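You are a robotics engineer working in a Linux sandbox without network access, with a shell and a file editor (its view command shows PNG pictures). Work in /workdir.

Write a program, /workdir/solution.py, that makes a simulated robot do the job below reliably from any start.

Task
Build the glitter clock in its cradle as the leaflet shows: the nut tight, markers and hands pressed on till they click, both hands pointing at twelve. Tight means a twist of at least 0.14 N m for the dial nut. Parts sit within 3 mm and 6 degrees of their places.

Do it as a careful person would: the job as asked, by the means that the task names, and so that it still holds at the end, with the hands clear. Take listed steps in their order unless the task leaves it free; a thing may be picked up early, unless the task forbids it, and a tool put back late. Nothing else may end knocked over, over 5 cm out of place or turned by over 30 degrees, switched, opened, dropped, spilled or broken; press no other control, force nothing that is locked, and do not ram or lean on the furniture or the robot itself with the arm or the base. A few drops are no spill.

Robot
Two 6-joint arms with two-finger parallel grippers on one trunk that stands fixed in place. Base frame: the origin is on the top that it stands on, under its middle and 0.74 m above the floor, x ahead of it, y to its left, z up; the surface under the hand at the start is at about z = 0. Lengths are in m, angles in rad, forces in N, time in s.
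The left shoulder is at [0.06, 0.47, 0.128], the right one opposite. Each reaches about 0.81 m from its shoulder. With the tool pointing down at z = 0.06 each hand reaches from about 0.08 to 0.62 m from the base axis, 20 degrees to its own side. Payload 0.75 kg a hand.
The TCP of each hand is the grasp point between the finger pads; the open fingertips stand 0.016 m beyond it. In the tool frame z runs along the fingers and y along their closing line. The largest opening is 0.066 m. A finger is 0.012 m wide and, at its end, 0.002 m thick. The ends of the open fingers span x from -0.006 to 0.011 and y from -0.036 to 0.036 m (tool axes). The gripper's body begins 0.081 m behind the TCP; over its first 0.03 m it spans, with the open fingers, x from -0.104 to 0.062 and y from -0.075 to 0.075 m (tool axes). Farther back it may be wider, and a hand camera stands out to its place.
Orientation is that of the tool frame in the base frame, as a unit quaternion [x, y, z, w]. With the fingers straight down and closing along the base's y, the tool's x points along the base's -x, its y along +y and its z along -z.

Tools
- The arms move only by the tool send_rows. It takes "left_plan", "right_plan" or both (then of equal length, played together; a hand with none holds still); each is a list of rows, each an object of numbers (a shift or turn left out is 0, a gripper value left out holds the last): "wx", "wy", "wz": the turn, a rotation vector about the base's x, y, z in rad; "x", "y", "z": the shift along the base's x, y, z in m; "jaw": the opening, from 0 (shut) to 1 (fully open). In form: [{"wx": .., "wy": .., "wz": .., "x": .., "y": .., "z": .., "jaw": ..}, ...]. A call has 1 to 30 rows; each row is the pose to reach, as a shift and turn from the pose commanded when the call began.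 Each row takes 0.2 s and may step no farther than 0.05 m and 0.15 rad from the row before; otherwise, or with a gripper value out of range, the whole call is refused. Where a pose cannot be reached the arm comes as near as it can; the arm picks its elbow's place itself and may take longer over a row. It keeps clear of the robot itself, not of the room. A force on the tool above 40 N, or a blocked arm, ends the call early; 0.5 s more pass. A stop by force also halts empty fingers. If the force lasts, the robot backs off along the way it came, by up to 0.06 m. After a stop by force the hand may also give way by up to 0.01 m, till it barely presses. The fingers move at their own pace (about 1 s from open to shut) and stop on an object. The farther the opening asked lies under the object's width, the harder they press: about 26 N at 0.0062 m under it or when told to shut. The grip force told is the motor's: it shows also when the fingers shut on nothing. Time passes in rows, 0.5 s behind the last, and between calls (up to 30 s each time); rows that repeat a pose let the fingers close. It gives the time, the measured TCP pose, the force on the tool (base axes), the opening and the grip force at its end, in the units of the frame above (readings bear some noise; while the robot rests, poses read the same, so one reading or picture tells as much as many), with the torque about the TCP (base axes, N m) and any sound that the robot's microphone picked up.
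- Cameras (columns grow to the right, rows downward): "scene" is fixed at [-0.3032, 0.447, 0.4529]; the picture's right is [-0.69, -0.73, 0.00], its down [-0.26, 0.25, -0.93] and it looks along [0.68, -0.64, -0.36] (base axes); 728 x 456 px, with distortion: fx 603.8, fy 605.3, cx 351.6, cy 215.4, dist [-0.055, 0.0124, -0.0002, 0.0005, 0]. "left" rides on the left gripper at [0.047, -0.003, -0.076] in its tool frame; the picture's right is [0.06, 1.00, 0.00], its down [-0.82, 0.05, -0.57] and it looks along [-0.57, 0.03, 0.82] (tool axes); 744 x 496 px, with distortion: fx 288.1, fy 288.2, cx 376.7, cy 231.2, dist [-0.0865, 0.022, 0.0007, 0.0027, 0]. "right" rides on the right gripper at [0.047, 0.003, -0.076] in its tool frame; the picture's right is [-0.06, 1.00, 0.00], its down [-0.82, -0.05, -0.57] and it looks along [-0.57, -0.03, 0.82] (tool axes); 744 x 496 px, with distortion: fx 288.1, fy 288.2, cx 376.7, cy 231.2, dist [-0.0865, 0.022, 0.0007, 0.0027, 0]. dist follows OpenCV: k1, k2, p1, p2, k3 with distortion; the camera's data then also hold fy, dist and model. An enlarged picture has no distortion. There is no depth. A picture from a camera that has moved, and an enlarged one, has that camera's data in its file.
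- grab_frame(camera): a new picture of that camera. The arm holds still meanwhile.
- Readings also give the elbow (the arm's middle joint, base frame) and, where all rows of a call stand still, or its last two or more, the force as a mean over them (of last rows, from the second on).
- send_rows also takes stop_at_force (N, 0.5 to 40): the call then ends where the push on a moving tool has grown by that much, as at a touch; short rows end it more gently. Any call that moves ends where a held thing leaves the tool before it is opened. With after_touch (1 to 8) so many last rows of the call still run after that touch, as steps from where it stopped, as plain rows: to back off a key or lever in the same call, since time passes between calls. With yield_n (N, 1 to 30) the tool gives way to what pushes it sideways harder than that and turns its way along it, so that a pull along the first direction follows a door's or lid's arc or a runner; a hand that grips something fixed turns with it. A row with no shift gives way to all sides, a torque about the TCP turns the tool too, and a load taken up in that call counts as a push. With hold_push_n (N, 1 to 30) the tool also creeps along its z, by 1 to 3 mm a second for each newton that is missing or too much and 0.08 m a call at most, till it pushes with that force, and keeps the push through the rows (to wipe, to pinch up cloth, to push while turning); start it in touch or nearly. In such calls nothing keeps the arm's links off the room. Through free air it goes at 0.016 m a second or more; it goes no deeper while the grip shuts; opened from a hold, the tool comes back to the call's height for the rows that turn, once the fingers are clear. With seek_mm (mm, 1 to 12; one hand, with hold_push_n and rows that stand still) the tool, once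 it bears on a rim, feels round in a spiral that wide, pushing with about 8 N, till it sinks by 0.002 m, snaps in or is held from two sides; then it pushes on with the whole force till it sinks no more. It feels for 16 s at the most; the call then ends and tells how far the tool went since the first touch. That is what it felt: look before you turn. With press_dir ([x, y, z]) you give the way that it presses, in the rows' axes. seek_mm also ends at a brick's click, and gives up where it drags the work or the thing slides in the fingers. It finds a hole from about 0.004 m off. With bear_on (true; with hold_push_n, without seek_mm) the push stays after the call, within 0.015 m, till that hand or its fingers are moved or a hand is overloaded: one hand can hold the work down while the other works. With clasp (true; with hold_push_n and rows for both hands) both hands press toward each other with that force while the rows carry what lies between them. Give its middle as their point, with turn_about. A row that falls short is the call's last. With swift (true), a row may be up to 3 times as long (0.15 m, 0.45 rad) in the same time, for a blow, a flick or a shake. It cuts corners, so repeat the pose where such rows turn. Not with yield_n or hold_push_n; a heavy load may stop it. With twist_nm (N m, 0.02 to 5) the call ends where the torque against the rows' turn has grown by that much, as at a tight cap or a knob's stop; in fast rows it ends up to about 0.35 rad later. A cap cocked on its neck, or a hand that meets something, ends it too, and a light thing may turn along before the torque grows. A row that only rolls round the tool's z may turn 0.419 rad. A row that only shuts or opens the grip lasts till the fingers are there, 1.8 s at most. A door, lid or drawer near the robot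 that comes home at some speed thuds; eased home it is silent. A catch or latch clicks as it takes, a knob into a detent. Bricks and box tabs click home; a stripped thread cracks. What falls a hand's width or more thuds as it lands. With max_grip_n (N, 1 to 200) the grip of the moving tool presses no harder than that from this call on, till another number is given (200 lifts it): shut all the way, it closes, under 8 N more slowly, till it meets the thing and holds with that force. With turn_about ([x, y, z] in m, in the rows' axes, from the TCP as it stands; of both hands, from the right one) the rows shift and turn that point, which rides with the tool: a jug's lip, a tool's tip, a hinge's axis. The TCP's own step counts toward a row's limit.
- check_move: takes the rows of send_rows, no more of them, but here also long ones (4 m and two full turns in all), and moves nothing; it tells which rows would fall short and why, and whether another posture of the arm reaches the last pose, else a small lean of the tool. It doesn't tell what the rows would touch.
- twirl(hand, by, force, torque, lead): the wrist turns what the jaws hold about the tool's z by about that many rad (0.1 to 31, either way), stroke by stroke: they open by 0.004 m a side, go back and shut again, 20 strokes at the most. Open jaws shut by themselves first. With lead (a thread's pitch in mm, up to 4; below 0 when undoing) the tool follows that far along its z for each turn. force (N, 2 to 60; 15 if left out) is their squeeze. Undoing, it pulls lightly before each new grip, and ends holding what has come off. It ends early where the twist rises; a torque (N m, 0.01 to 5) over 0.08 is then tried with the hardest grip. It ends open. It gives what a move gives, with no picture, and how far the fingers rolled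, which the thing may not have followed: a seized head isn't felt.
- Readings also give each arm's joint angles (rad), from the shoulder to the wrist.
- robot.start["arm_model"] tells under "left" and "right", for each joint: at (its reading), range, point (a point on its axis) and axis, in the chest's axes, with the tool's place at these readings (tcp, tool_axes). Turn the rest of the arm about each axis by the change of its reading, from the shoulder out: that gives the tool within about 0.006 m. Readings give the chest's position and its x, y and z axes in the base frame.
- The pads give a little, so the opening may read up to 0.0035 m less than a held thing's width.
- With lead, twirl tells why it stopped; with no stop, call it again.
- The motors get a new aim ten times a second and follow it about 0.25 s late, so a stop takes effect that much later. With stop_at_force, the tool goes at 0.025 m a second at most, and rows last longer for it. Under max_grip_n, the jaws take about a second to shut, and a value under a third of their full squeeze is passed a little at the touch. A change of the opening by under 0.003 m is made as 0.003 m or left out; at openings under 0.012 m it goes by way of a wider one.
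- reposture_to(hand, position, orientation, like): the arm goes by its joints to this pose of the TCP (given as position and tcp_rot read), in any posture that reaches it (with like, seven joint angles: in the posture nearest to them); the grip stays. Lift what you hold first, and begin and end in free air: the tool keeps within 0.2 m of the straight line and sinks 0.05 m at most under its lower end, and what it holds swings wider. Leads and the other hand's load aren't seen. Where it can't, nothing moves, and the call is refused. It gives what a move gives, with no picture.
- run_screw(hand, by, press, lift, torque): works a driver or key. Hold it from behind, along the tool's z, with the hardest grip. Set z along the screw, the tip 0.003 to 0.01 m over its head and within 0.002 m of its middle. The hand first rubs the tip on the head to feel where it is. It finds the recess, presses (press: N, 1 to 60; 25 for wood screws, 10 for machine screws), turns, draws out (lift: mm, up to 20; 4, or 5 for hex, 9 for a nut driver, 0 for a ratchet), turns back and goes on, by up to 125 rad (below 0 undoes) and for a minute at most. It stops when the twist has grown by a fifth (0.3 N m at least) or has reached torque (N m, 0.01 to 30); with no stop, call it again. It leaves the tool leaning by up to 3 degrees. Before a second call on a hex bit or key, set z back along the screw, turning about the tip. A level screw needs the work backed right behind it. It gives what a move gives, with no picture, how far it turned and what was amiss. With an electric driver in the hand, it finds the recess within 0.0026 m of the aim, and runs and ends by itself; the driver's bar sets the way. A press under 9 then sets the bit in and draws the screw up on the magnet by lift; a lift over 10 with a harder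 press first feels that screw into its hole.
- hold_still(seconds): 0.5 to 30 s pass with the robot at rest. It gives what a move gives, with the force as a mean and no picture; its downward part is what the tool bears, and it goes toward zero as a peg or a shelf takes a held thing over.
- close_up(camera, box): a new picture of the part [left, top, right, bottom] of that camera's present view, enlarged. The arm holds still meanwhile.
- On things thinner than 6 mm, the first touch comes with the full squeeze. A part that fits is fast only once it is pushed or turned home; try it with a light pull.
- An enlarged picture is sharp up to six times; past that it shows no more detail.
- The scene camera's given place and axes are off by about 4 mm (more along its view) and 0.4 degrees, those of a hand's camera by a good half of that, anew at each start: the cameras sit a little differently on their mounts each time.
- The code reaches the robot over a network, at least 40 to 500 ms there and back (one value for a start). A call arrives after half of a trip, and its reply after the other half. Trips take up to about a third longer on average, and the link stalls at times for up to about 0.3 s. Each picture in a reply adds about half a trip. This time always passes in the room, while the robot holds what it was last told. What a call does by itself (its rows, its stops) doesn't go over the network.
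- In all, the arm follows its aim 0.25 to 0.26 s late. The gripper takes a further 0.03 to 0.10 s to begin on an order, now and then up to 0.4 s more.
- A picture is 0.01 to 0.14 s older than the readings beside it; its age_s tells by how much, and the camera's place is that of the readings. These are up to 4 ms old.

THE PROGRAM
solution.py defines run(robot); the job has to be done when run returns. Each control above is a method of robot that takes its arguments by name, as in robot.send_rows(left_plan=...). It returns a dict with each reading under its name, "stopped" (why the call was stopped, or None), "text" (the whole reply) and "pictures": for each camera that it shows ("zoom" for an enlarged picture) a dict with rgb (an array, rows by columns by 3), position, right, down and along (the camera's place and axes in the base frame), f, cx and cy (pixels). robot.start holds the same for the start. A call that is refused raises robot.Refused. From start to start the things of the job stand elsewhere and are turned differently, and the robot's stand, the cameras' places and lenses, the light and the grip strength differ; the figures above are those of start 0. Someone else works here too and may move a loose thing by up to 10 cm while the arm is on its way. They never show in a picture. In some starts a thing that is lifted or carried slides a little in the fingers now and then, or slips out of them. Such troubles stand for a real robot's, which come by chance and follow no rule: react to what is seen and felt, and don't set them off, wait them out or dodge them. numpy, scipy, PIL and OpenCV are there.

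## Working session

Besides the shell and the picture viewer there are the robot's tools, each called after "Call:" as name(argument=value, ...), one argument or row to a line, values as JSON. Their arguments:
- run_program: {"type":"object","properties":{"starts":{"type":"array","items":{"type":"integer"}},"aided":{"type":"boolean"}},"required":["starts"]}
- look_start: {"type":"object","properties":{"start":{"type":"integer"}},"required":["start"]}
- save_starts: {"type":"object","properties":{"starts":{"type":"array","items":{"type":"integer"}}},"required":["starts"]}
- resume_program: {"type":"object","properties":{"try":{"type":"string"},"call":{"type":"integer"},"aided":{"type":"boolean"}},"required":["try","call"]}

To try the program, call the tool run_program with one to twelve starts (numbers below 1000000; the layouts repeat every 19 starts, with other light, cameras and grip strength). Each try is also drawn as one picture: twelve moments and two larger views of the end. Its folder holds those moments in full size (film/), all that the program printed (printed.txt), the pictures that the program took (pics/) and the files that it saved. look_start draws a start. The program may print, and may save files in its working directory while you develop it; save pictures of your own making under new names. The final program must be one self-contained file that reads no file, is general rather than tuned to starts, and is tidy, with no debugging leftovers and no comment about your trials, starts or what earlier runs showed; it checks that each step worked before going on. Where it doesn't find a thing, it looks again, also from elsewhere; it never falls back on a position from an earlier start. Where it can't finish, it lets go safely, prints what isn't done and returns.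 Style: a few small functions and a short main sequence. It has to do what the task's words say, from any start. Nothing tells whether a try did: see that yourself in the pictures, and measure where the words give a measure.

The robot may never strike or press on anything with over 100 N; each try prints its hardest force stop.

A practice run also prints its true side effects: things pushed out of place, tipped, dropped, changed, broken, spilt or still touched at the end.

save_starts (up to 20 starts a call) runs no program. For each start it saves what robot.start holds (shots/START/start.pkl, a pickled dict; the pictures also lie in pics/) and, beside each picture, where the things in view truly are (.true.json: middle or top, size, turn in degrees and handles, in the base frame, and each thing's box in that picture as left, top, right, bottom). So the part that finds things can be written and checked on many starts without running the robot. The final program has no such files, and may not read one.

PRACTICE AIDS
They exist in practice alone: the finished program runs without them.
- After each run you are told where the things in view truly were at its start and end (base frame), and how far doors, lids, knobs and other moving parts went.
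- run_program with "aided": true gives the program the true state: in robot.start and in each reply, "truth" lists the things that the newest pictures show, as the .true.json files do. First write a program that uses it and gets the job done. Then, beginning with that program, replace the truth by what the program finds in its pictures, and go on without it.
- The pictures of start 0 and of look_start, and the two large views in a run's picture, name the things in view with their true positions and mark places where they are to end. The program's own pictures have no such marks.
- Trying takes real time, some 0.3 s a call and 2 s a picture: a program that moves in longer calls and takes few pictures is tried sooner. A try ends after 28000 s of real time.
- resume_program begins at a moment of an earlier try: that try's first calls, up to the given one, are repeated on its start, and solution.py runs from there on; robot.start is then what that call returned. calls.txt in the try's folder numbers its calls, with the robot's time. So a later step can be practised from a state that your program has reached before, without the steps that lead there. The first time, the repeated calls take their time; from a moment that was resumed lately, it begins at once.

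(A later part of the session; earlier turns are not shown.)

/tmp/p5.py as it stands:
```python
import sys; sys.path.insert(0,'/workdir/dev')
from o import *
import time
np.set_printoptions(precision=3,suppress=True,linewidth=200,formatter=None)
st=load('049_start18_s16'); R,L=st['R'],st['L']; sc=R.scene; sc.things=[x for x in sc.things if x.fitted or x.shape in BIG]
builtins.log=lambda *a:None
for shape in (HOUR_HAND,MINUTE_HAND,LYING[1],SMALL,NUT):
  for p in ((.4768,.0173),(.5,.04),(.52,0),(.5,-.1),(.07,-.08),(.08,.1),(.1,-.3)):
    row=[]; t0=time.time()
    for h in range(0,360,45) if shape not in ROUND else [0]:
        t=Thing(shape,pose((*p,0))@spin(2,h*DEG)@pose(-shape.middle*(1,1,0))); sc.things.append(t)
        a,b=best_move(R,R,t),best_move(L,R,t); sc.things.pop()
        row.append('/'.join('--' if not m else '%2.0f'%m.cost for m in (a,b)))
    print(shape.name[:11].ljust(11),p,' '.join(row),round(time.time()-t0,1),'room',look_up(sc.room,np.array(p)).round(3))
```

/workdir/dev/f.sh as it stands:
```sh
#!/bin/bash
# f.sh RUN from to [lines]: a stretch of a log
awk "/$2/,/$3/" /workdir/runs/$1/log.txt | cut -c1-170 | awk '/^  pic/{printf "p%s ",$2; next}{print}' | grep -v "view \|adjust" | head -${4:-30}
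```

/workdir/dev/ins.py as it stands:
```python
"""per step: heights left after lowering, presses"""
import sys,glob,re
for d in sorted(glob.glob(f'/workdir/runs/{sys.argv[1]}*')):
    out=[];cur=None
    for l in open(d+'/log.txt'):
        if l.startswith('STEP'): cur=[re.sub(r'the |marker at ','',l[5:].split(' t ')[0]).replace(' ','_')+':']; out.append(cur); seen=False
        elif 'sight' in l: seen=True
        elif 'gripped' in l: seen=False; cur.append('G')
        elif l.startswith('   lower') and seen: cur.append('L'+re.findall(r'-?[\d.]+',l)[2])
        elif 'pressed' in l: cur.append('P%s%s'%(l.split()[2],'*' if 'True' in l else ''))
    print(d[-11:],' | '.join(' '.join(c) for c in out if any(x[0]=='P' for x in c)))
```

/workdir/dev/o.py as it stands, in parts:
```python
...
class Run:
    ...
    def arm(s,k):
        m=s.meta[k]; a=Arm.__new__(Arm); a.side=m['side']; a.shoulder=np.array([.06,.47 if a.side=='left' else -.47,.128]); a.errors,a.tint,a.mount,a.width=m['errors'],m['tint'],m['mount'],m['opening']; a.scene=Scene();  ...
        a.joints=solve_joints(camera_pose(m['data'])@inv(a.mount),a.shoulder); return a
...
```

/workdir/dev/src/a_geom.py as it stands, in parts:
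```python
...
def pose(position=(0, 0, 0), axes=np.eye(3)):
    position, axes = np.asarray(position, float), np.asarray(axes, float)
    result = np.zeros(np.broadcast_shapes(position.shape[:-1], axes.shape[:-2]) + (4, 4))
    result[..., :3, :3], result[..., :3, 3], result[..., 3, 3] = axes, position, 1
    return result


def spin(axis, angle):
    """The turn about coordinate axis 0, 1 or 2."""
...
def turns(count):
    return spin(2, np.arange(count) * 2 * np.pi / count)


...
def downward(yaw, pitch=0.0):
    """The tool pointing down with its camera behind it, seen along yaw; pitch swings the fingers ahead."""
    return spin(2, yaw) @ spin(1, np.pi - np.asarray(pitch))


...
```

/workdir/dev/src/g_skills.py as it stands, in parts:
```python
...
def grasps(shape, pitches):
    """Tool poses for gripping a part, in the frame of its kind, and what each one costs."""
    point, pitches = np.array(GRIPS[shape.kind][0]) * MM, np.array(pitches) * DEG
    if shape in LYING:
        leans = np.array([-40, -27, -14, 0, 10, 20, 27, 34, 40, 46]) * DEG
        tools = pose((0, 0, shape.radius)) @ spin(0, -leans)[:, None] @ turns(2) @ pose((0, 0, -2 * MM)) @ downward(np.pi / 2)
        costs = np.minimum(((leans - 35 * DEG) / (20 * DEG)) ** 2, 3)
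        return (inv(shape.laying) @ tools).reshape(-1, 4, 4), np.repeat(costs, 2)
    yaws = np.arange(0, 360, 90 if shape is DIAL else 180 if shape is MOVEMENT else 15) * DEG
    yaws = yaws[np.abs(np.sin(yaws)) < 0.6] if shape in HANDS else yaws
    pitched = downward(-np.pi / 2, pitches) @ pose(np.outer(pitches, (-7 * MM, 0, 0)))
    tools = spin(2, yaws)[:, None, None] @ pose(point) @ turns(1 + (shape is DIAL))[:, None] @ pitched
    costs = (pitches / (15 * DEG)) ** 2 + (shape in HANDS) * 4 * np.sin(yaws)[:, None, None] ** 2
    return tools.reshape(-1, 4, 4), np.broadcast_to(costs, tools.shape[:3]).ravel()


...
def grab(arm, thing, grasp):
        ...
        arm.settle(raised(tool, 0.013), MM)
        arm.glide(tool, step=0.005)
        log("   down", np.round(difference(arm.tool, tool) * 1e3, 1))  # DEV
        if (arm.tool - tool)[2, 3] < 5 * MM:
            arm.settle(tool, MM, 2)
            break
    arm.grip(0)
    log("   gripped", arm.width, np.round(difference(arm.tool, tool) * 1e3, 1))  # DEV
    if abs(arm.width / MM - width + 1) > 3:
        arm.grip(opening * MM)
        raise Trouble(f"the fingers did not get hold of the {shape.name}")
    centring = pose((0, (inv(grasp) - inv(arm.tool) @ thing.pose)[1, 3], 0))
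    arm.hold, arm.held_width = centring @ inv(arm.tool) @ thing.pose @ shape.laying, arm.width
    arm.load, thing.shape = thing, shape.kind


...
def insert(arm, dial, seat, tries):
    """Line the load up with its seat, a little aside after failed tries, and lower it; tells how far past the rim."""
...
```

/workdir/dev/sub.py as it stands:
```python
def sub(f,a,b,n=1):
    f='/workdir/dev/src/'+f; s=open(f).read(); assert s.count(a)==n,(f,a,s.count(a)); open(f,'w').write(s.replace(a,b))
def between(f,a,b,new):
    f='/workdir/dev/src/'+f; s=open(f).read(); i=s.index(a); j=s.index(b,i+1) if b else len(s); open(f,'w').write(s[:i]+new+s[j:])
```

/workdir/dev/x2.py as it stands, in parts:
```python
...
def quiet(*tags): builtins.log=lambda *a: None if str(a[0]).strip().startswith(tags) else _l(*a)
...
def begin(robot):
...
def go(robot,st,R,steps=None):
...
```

```bash
cd /workdir/dev; cat > /tmp/e1.py <<'EOF'
import sys; sys.path.insert(0,'/workdir/dev')
from sub import *
between('g_skills.py','''        leans = np.array([-40''','''    yaws = np.arange(0, 360, 90''','''        leans, sunk = np.array([-40, -27, -14, 0, 10, 20, 27, 34, 40, 46]) * DEG, turns(2) @ pose((0, 0, -2 * MM))
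        by_its_sides = spin(0, -leans)[:, None] @ sunk @ downward(np.pi / 2)
        by_its_ends = spin(1, pitches[::2])[:, None] @ sunk @ downward(0)
        tools = inv(shape.laying) @ pose((0, 0, shape.radius)) @ np.vstack([by_its_sides, by_its_ends])
        costs = np.r_[np.minimum(((leans - 35 * DEG) / (20 * DEG)) ** 2, 3), 7 + pitches[::2] ** 2]
        return tools.reshape(-1, 4, 4), np.repeat(costs, 2)
''')
sub('g_skills.py','if abs(arm.width / MM - width + 1) > 3:','if abs(arm.width / MM - width) > 4:')
EOF
python3 /tmp/e1.py; sed -i 's/for shape in (HOUR_HAND,MINUTE_HAND,LYING\[1\],SMALL,NUT):/for shape in LYING[1:]:/' /tmp/p5.py; python3 /tmp/p5.py
cat > /workdir/solution.py <<'EOF'
import sys; sys.path.insert(0,'/workdir/dev')
from x2 import *
cv2.setNumThreads(1); LIMIT[:]=2600,4000; quiet('settle')
def run(robot):
    robot,st,R,L=begin(robot); go(robot,st,R)
EOF
cp /workdir/solution.py full_stub.py; sed -i 's/TROUBLE|FAILED|FINISHED|Error|MOVED|\\\[\[0-9\]+ \[a-z_\]+\\\] \[^N\]|thud|examined unknown|pointing|is_at/TROUBLE|FAILED|FINISHED|Error|MOVED|REACH|\\] stopped.*(force|blocked|left)|thud|crack|examined unknown|pointing/' s.sh; cat s.sh
```

```text
lying small (0.4768, 0.0173) 11/10 15/ 8  4/ 7  4/18  4/14 15/14 11/14 11/18 36.5 room 0.065
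lying small (0.5, 0.04) 17/18 19/ 8  4/ 7  4/18 17/18 19/15 12/15 12/18 24.7 room 0.04
lying small (0.52, 0) 17/20 20/ 9  4/ 7  5/21 17/20 20/16 12/16 12/21 23.6 room 0.02
lying small (0.5, -0.1) 15/--  4/ 7  4/--  5/20 15/-- 10/16 11/-- 11/20 33.0 room 0.045
lying small (0.07, -0.08) 10/16 10/-- 10/13  5/--  8/16  4/13  4/ 7 15/-- 36.4 room 0.475
lying small (0.08, 0.1) 10/12 14/ 8 10/13 10/13  9/13  5/ 7  4/ 7 10/ 8 39.7 room 0.461
lying small (0.1, -0.3)  5/--  4/-- 13/-- 11/-- 11/-- 11/--  5/--  5/-- 30.4 room 0.35
#!/bin/bash
# brief log summary of runs
for d in /workdir/runs/$1*; do echo "== $d"; grep -v "^  pic " $d/log.txt | grep -E "${2:-TROUBLE|FAILED|FINISHED|Error|MOVED|REACH|\] stopped.*(force|blocked|left)|thud|crack|examined unknown|pointing}" | cut -c1-200; grep STEP $d/log.txt | tail -1; done
```

Call:
run_program(
  starts=[19,21,22,23],
  aided=true,
)

```text
start 19: the program ran to its end; ended at 2442 s after 1274 calls; force stops 0; side effects: ck marker10 is still touched; picture: runs/051_start19/film.png
truly, at the start (base frame, m): clock cradle middle [0.404, -0.241, 0.021], turned -178.0 degrees; clock movement middle [0.113, -0.256, 0.024], turned -76.0 degrees; glitter clock dial middle [0.408, -0.454, 0.05], turned -84.0 degrees; dial nut middle [0.437, -0.04, 0.005], turned -122.0 degrees; small hour marker middle [0.192, 0.111, 0.007], turned 105.0 degrees; small hour marker middle [0.308, 0.033, 0.012], turned -90.0 degrees; large hour marker middle [0.308, 0.078, 0.012], turned -90.0 degrees; small hour marker middle [0.353, 0.033, 0.012], turned -90.0 degrees; small hour marker middle [0.263, -0.012, 0.012], turned -90.0 degrees; large hour marker middle [0.308, -0.057, 0.012], turned -90.0 degrees; small hour marker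 middle [0.236, -0.134, 0.007], turned 20.0 degrees; small hour marker middle [0.308, -0.012, 0.012], turned -90.0 degrees; large hour marker middle [0.317, -0.142, 0.008], turned 90.0 degrees; small hour marker middle [0.482, 0.024, 0.007], turned -17.0 degrees; small hour marker middle [0.278, -0.198, 0.007], turned -131.0 degrees; large hour marker middle [0.113, -0.051, 0.008], turned 40.0 degrees
truly, at the end (base frame, m): clock cradle middle [0.403, -0.241, 0.021], turned 179.0 degrees; clock movement middle [0.403, -0.246, 0.053], turned 179.0 degrees; glitter clock dial middle [0.403, -0.241, 0.047], turned 179.0 degrees; dial nut middle [0.403, -0.241, 0.056], turned -82.0 degrees; small hour marker middle [0.46, -0.275, 0.055], turned 56.0 degrees; small hour marker middle [0.437, -0.185, 0.055], turned -91.0 degrees; large hour marker middle [0.469, -0.242, 0.055], turned -94.0 degrees; small hour marker middle [0.461, -0.209, 0.055], turned -78.0 degrees; small hour marker middle [0.346, -0.207, 0.055], turned -80.0 degrees; large hour marker middle [0.404, -0.175, 0.055], turned -79.0 degrees; small hour marker middle [0.345, -0.273, 0.055], turned 51.0 degrees; small hour marker middle [0.371, -0.184, 0.055], turned -79.0 degrees; large hour marker middle [0.402, -0.307, 0.055], turned -143.0 degrees; small hour marker middle [0.435, -0.299, 0.079], turned -152.0 degrees; small hour marker middle [0.369, -0.298, 0.055], turned 152.0 degrees; large hour marker middle [0.337, -0.24, 0.055], turned 58.0 degrees
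Trouble with the marker at 8: the fingers did not get hold of the small marker in a pocket
Trouble with the marker at 10: the fingers did not get hold of the lying small marker
Trouble with the marker at 11: the dial is no longer where it was
Trouble with the marker at 11: the dial is no longer where it was
Trouble with the marker at 11: the dial is no longer where it was
Trouble with the marker at 11: the dial is no longer where it was
Trouble with the marker at 11: the dial is no longer where it was
Trouble with the marker at 11: the dial is no longer where it was

start 21: the program ran to its end; ended at 404 s after 221 calls; force stops 0; side effects: none; picture: runs/051_start21/film.png
truly, at the start (base frame, m): clock cradle middle [0.303, -0.224, 0.021], turned 167.0 degrees; clock movement middle [0.104, -0.326, 0.024], turned 115.0 degrees; glitter clock dial middle [0.256, -0.463, 0.05], turned -79.0 degrees; dial nut middle [0.39, -0.089, 0.005], turned -15.0 degrees; small hour marker middle [0.061, -0.077, 0.007], turned -115.0 degrees; small hour marker middle [0.258, -0.017, 0.012], turned -90.0 degrees; large hour marker middle [0.258, 0.028, 0.012], turned -90.0 degrees; small hour marker middle [0.303, -0.017, 0.012], turned -90.0 degrees; small hour marker middle [0.117, -0.125, 0.007], turned -106.0 degrees; large hour marker middle [0.258, -0.107, 0.012], turned -90.0 degrees; small hour marker middle [0.138, -0.215, 0.007], turned 48.0 degrees; small hour marker middle [0.258, -0.062, 0.012], turned -90.0 degrees; large hour marker middle [0.384, -0.049, 0.008], turned 153.0 degrees; small hour marker middle [0.345, 0.011, 0.007], turned -67.0 degrees; small hour marker middle [0.303, -0.107, 0.012], turned -90.0 degrees; large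 hour marker middle [0.213, -0.017, 0.012], turned -90.0 degrees
truly, at the end (base frame, m): clock cradle middle [0.303, -0.224, 0.021], turned 167.0 degrees; clock movement middle [0.316, -0.144, 0.037], turned 138.0 degrees; glitter clock dial middle [0.256, -0.463, 0.05], turned -79.0 degrees; dial nut middle [0.39, -0.089, 0.005], turned -15.0 degrees; small hour marker middle [0.061, -0.077, 0.007], turned -115.0 degrees; small hour marker middle [0.258, -0.016, 0.012], turned -90.0 degrees; large hour marker middle [0.258, 0.029, 0.012], turned -90.0 degrees; small hour marker middle [0.303, -0.016, 0.012], turned -90.0 degrees; small hour marker middle [0.117, -0.125, 0.007], turned -106.0 degrees; large hour marker middle [0.258, -0.106, 0.012], turned -90.0 degrees; small hour marker middle [0.138, -0.215, 0.007], turned 48.0 degrees; small hour marker middle [0.258, -0.061, 0.012], turned -90.0 degrees; large hour marker middle [0.384, -0.049, 0.008], turned 153.0 degrees; small hour marker middle [0.345, 0.011, 0.007], turned -67.0 degrees; large hour marker middle [0.213, -0.016, 0.012], turned -90.0 degrees; hour hand middle [0.393, 0.002, 0.004], turned 113.0 degrees
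Trouble with the movement: the right arm was stopped on its way: stopped in row 22 (right hand): the held thing left the tool; the commanded pose is now the measured one
Trouble with the movement: the movement has slipped out of the fingers
Trouble with the movement: the movement cannot be made out
Trouble with the movement: the movement cannot be made out
Trouble with the movement: the movement cannot be made out
Trouble with the movement: the movement cannot be made out

start 22: the program ran to its end; ended at 1963 s after 1102 calls; force stops 0; side effects: none; picture: runs/051_start22/film.png
truly, at the start (base frame, m): clock cradle middle [0.318, -0.244, 0.021], turned -90.0 degrees; clock movement middle [0.063, -0.315, 0.024], turned -67.0 degrees; glitter clock dial middle [0.263, -0.446, 0.05], turned -98.0 degrees; dial nut middle [0.447, -0.2, 0.005], turned -179.0 degrees; small hour marker middle [0.181, 0.022, 0.007], turned 83.0 degrees; small hour marker middle [0.257, -0.01, 0.012], turned -91.0 degrees; large hour marker middle [0.258, 0.035, 0.012], turned -91.0 degrees; small hour marker middle [0.341, -0.019, 0.007], turned 115.0 degrees; small hour marker middle [0.212, -0.054, 0.012], turned -91.0 degrees; small hour marker middle [0.153, -0.231, 0.007], turned 65.0 degrees; small hour marker middle [0.257, -0.055, 0.012], turned -91.0 degrees; large hour marker middle [0.302, -0.055, 0.012], turned -91.0 degrees; small hour marker middle [0.303, 0.035, 0.012], turned -91.0 degrees; small hour marker middle [0.343, -0.148, 0.007], turned -113.0 degrees; large hour marker middle [0.212, -0.009, 0.012], turned -91.0 degrees; hour hand middle [0.446, -0.066, 0.004], turned -140.0 degrees
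truly, at the end (base frame, m): clock cradle middle [0.313, -0.243, 0.021], turned -97.0 degrees; clock movement middle [0.318, -0.243, 0.053], turned -97.0 degrees; glitter clock dial middle [0.312, -0.243, 0.047], turned -98.0 degrees; dial nut middle [0.313, -0.243, 0.056], turned -8.0 degrees; small hour marker middle [0.26, -0.202, 0.055], turned -156.0 degrees; small hour marker middle [0.251, -0.268, 0.055], turned -143.0 degrees; large hour marker middle [0.321, -0.177, 0.055], turned 172.0 degrees; small hour marker middle [0.353, -0.19, 0.055], turned 150.0 degrees; small hour marker middle [0.338, -0.304, 0.055], turned -173.0 degrees; large hour marker middle [0.378, -0.251, 0.055], turned -8.0 degrees; small hour marker middle [0.365, -0.283, 0.055], turned -117.0 degrees; small hour marker middle [0.272, -0.295, 0.055], turned -155.0 degrees; large hour marker middle [0.304, -0.308, 0.055], turned -179.0 degrees; small hour marker middle [0.287, -0.182, 0.055], turned -46.0 degrees; small hour marker middle [0.373, -0.217, 0.055], turned 0.0 degrees; large hour marker middle [0.247, -0.234, 0.055], turned -156.0 degrees
Trouble with the movement: the right arm was stopped on its way: stopped in row 7 (right hand): the held thing left the tool; the commanded pose is now the measured one
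Trouble with the movement: the movement has slipped out of the fingers

start 23: the program ran to its end; ended at 1151 s after 642 calls; force stops 5, the hardest at 57 N; side effects: ck marker7 is still touched; ck movement is still touched; ck dial is still touched; ck marker9 is still touched; picture: runs/051_start23/film.png
truly, at the start (base frame, m): clock cradle middle [0.379, -0.234, 0.021], turned -104.0 degrees; clock movement middle [0.198, -0.255, 0.024], turned -63.0 degrees; glitter clock dial middle [0.419, -0.422, 0.05], turned -85.0 degrees; dial nut middle [0.456, -0.083, 0.005], turned -92.0 degrees; small hour marker middle [0.088, 0.029, 0.007], turned 68.0 degrees; small hour marker middle [0.308, 0.034, 0.012], turned -90.0 degrees; large hour marker middle [0.308, 0.079, 0.012], turned -90.0 degrees; small hour marker middle [0.476, -0.042, 0.007], turned -105.0 degrees; small hour marker middle [0.263, -0.011, 0.012], turned -90.0 degrees; large hour marker middle [0.308, -0.056, 0.012], turned -90.0 degrees; small hour marker middle [0.164, -0.171, 0.007], turned -105.0 degrees; small hour marker middle [0.308, -0.011, 0.012], turned -90.0 degrees; large hour marker middle [0.416, -0.11, 0.008], turned -4.0 degrees; small hour marker middle [0.353, 0.079, 0.012], turned -90.0 degrees; small hour marker middle [0.38, -0.122, 0.007], turned -173.0 degrees; large hour marker middle [0.12, -0.035, 0.008], turned -131.0 degrees
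truly, at the end (base frame, m): clock cradle middle [0.391, -0.237, 0.021], turned -103.0 degrees; clock movement middle [0.342, -0.238, 0.069], turned -69.0 degrees; glitter clock dial middle [0.344, -0.242, 0.062], turned -69.0 degrees; dial nut middle [0.337, -0.241, 0.069], turned -95.0 degrees; small hour marker middle [0.088, 0.029, 0.007], turned 68.0 degrees; small hour marker middle [0.308, 0.033, 0.012], turned -90.0 degrees; large hour marker middle [0.318, -0.188, 0.033], turned -87.0 degrees; small hour marker middle [0.476, -0.042, 0.007], turned -105.0 degrees; small hour marker middle [0.263, -0.012, 0.012], turned -90.0 degrees; large hour marker middle [0.358, -0.293, 0.102], turned -43.0 degrees; small hour marker middle [0.255, -0.101, 0.04], turned -111.0 degrees; small hour marker middle [0.308, -0.012, 0.012], turned -90.0 degrees; large hour marker middle [0.28, -0.279, 0.024], turned 51.0 degrees; small hour marker middle [0.353, 0.078, 0.012], turned -90.0 degrees; small hour marker middle [0.38, -0.122, 0.007], turned -173.0 degrees; large hour marker middle [0.379, -0.203, 0.102], turned 21.0 degrees
Trouble with the marker at 9: the large marker has not clicked
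Trouble with the marker at 1: the hand met something
Trouble with the marker at 1: the hand met something
Trouble with the marker at 1: the right arm was stopped on its way: stopped in row 20 (right hand): the force on the tool passed its limit at 57 N (the readings are from after the stop); the commanded pose is now the measured one
Trouble with the marker at 1: the hand met something
Trouble with the marker at 1: the hand met something
Trouble with the marker at 1: the hand met something
```

```bash
cd /workdir/dev; ./s.sh 051 | cut -c1-150; python3 ins.py 051; ./f.sh 051_start23 "STEP the marker at 9 0" "STEP the marker at 1 1" 70 | grep -v recognise
```

```text
== /workdir/runs/051_start19
TROUBLE the marker at 8 the fingers did not get hold of the small marker in a pocket
TROUBLE the marker at 10 the fingers did not get hold of the lying small marker
TROUBLE the marker at 11 the dial is no longer where it was
TROUBLE the marker at 11 the dial is no longer where it was
TROUBLE the marker at 11 the dial is no longer where it was
TROUBLE the marker at 11 the dial is no longer where it was
TROUBLE the marker at 11 the dial is no longer where it was
TROUBLE the marker at 11 the dial is no longer where it was
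FAILED the marker at 11
STEP the marker at 11 5 t 2390.3 call 1249
== /workdir/runs/051_start21
  [87 send_rows] stopped in row 22 (right hand): the held thing left the tool; the commanded pose is now the measured one []
TROUBLE the movement the right arm was stopped on its way: stopped in row 22 (right hand): the held thing left the tool; the commanded pose is now the
TROUBLE the movement the movement has slipped out of the fingers
TROUBLE the movement the movement cannot be made out
TROUBLE the movement the movement cannot be made out
TROUBLE the movement the movement cannot be made out
TROUBLE the movement the movement cannot be made out
FAILED the movement
STEP the movement 5 t 399.4 call 219
== /workdir/runs/051_start22
  [91 send_rows] stopped in row 7 (right hand): the held thing left the tool; the commanded pose is now the measured one []
TROUBLE the movement the right arm was stopped on its way: stopped in row 7 (right hand): the held thing left the tool; the commanded pose is now the 
TROUBLE the movement the movement has slipped out of the fingers
  MOVED movement [176.6  33.7   0.0] [ 76.9 -112.8  -0.2] 0.7815387778490694 201.6370046850599
  pointing 1.4 [ -0.3  -0.1  -0.0 -29.2  20.3  24.4]
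  pointing 0.2 [  0.3  -0.2  -0.6 -17.3  10.6   4.2]
FINISHED 1963.4 1102
STEP the minute hand's direction 0 t 1952.4 call 1096
== /workdir/runs/051_start23
TROUBLE the marker at 9 the large marker has not clicked
  [534 send_rows] REACH ["d out of reach, approached as far as the arm can: row 2 (row 2: the arm would meet the robot's body; short by 0.006 m and 0.
TROUBLE the marker at 1 the hand met something
  [556 send_rows] stopped in row 4 (right hand): the force on the tool passed its limit at 40 N (the readings are from after the stop); the commanded 
TROUBLE the marker at 1 the hand met something
  [576 send_rows] stopped in row 20 (right hand): the force on the tool passed its limit at 57 N (the readings are from after the stop); the commanded
TROUBLE the marker at 1 the right arm was stopped on its way: stopped in row 20 (right hand): the force on the tool passed its limit at 57 N (the read
  [597 send_rows] stopped in row 3 (right hand): the force on the tool passed its limit at 40 N (the readings are from after the stop); the commanded 
TROUBLE the marker at 1 the hand met something
  [619 send_rows] stopped in row 3 (right hand): the force on the tool passed its limit at 40 N (the readings are from after the stop); the commanded 
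TROUBLE the marker at 1 the hand met something
  [642 send_rows] stopped in row 3 (right hand): the force on the tool passed its limit at 47 N (the readings are from after the stop); the commanded 
TROUBLE the marker at 1 the hand met something
FAILED the marker at 1
STEP the marker at 1 0 t 856.4 call 488
051_start19 12_0: G L1.3 P5.1* | 3_0: G L2.1 P4.3* | 6_0: G L1.1 P5.2* | 9_0: G L0.1 P6.2* | 1_0: G G G L1.6 P4.0* | 2_0: G G L4.6 P0.4 L1.8 P4.4* | 4_0: G L2.3 P4.1* | 5_0: G L2.1 P4.4* | 7_0: G L2.0 P4.5* | 8_1: G L1.3 P4.9* | 10_1: G G G G L2.5 P4.0*
051_start21 
051_start22 12_0: G L1.7 P6.1* | 3_0: G L3.6 P4.3 L1.2 | 6_0: G L1.1 P5.3* | 9_0: G L1.5 P5.3* | 1_0: G G L1.9 P4.3* | 2_0: G L2.1 P4.1* | 4_0: G L3.1 P5.7 L2.4 L1.2 | 5_0: G L4.7 P0.3 L0.7 P5.0* | 7_0: G G L2.0 P4.9* | 8_0: G L5.5 P-0.5 L2.2 P4.1* | 10_0: G G L2.0 P4.7* | 11_0: G G G L5.2 P-0.2 L5.2 P-0.0 L1.7 P4.9* | hour_hand_0: G L7.0 P6.4 L0.8 | minute_hand_0: G L0.6 P6.1*
051_start23 12_0: G L5.4 P-0.4 L1.8 P4.4* | 3_0: G L1.3 P5.0* | 6_0: G L4.3 P4.0 L2.1 | 9_0: G L1.3 P3.8 L2.2 L2.4 L3.0 | 9_1: G L3.4 P4.7*
STEP the marker at 9 0 t 652.3 call 367
  examined large marker [304.1  80.8  12.8] 94 0.72
  plan large marker right 3.8 1.4
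p109    hover [ -0.1  -0.0   0.0  -0.9   1.4  -1.2] 0.71
   down [ -1.4  -0.3  -1.4   1.0   4.5   4.0]
   gripped 0.0144 [  0.7   0.2  -2.8  -3.4  -2.4  -0.4]
p110    hold [ -0.2  -0.2   0.4   1.3 -33.9  -8.4] 0.78 0.0144
p111    hold [ -0.4   0.2   0.1   2.5  -2.8   4.3] 0.82 0.0144
p112    sight [  0.6  -0.1   0.4   0.6  -0.5  -1.5] 0.77 124
p113    hold [ -0.1  -0.1   0.2   1.3 -12.3  -1.8] 0.8 0.0144
p114    sight [  0.2  -0.0   0.2   0.3  -0.4   0.2] 0.83 110
   lower [ -0.2  -0.1   1.3   0.7   1.9   1.1] [ -0.6  -0.7  -1.7]
p115    hold [ -0.3  -0.1   0.4  -0.4 -31.0  -1.8] 0.71 0.0144
   pressed 0 3.8 False
p116    sight [ -0.3  -0.5  -0.2  -1.3   0.4  11.6] 0.74 148
   lower [ -0.6   1.7   2.2   6.6  -4.2   1.1] [ -0.8  -1.0   2.6]
p117    sight [  0.3   0.1   0.1  -0.6   1.0   0.1] 0.72 133
   lower [  0.0   0.4   2.4   3.5  -1.2   1.6] [ -0.8  -1.5   2.6]
p118    sight [ -0.1   0.0  -0.1  -0.5  -0.2   0.2] 0.74 137
   lower [  0.2   0.3   3.0   2.8  -3.2   1.1] [ -4.3  -4.6  -2.6]
TROUBLE the marker at 9 the large marker has not clicked
p119 p120 p121 p122 p123 p124 p125 p126 STEP the marker at 9 1 t 795.0 call 451
  examined large marker [395.4 -167.0  58.9] 179 0.52
  plan large marker right 1.9 0.1
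p131    hover [  0.4  -1.3  -0.1   0.8   0.1  -0.5] 0.5
   down [ -0.4  -0.6  -0.4  -2.9   3.7  -3.4]
   gripped 0.0144 [  0.2  -0.3  -0.3  -2.5   0.9  -1.8]
p132    hold [ -0.5   0.0   0.0  -0.3  -5.7   0.6] 0.45 0.0144
p133    hold [  0.0   0.1   0.3   1.7 -21.2  -1.7] 0.57 0.0144
p134    sight [ -0.3   0.0   0.0  -1.8   0.7   3.1] 0.58 100
p135    hold [  0.1   0.1   0.1   1.0  -1.0  -1.9] 0.43 0.0144
p136    sight [  0.1  -0.1   0.1  -1.1   0.4  -0.4] 0.52 86
   lower [  0.3   0.2   3.4  -0.9  -5.6  -2.6] [  3.2   2.4   2.3]
  [484 send_rows] None ['heard: snap']
p137    hold [ -0.9   0.1  -0.1   0.4  -3.3  -0.4] 0.52 0.0144
   pressed 0 4.7 True
  cpu 8.5
CHECKPOINT s08 call 488 t 856.4
STEP the marker at 1 0 t 856.4 call 488
  examined lying small marker [162.1 -169.7   7.3] 165 0.88
  plan lying small marker right 11.2 1.4
  plan lying small marker right 8.3 1.4
  plan lying small marker left inf 3.2
  plan lying small marker left 13.4 3.2
p144    hover [ -0.1   0.2   0.1   0.3   0.1  -5.0] 0.95
   down [ -0.6   0.3  -1.0  -1.0   1.1  -2.3]
   gripped 0.0117 [ -0.3   0.5  -0.8  -0.8   0.8  -1.1]
p145    hold [  0.1   0.2  -0.2  -1.0 -18.7  -4.4] 0.91 0.0117
p146    hold [ -0.6  -0.2   0.2   0.4  11.8   0.5] 0.9 0.0117
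   lower [  0.7   0.9   1.4   4.1  -2.2   4.5] [  0.3  -2.7  -0.9]
  examined lying small marker [179.8 -101.2   7.0] 79 0.81
  plan lying small marker right 4.4 0.7
  plan lying small marker right 7.2 0.7
  plan lying small marker left 6.6 0.4
  plan lying small marker left 10.4 0.4
p153    hover [  0.3  -0.2   0.4  -0.1  -2.5   3.8] 0.96
   down [ -0.6   0.2  -0.9  -1.5   1.5   5.7]
   gripped 0.0113 [ -0.1   0.2  -0.6   1.3  -1.3   2.4]
p154    hold [ -0.4   0.1  -0.3  -1.3 -38.3  -5.8] 0.99 0.0113
p155    hold [  0.3   0.3   0.3  -0.7  21.0   0.3] 0.92 0.0113
  [534 send_rows] REACH ["d out of reach, approached as far as the arm can: row 2 (row 2: the arm would meet the robot's body; short by 0.006 m and 0.0 rad)"]
TROUBLE the marker at 1 the hand met something
p156 p157 p158 p159 p160 p161 p162 p163 p164    hold [  0.1  -0.3  -0.3   0.7 -28.5  -4.3] 0.96 0.0113
  [556 send_rows] stopped in row 4 (right hand): the force on the tool passed its limit at 40 N (the readings are from after the stop); the commanded pose is now the meas
```

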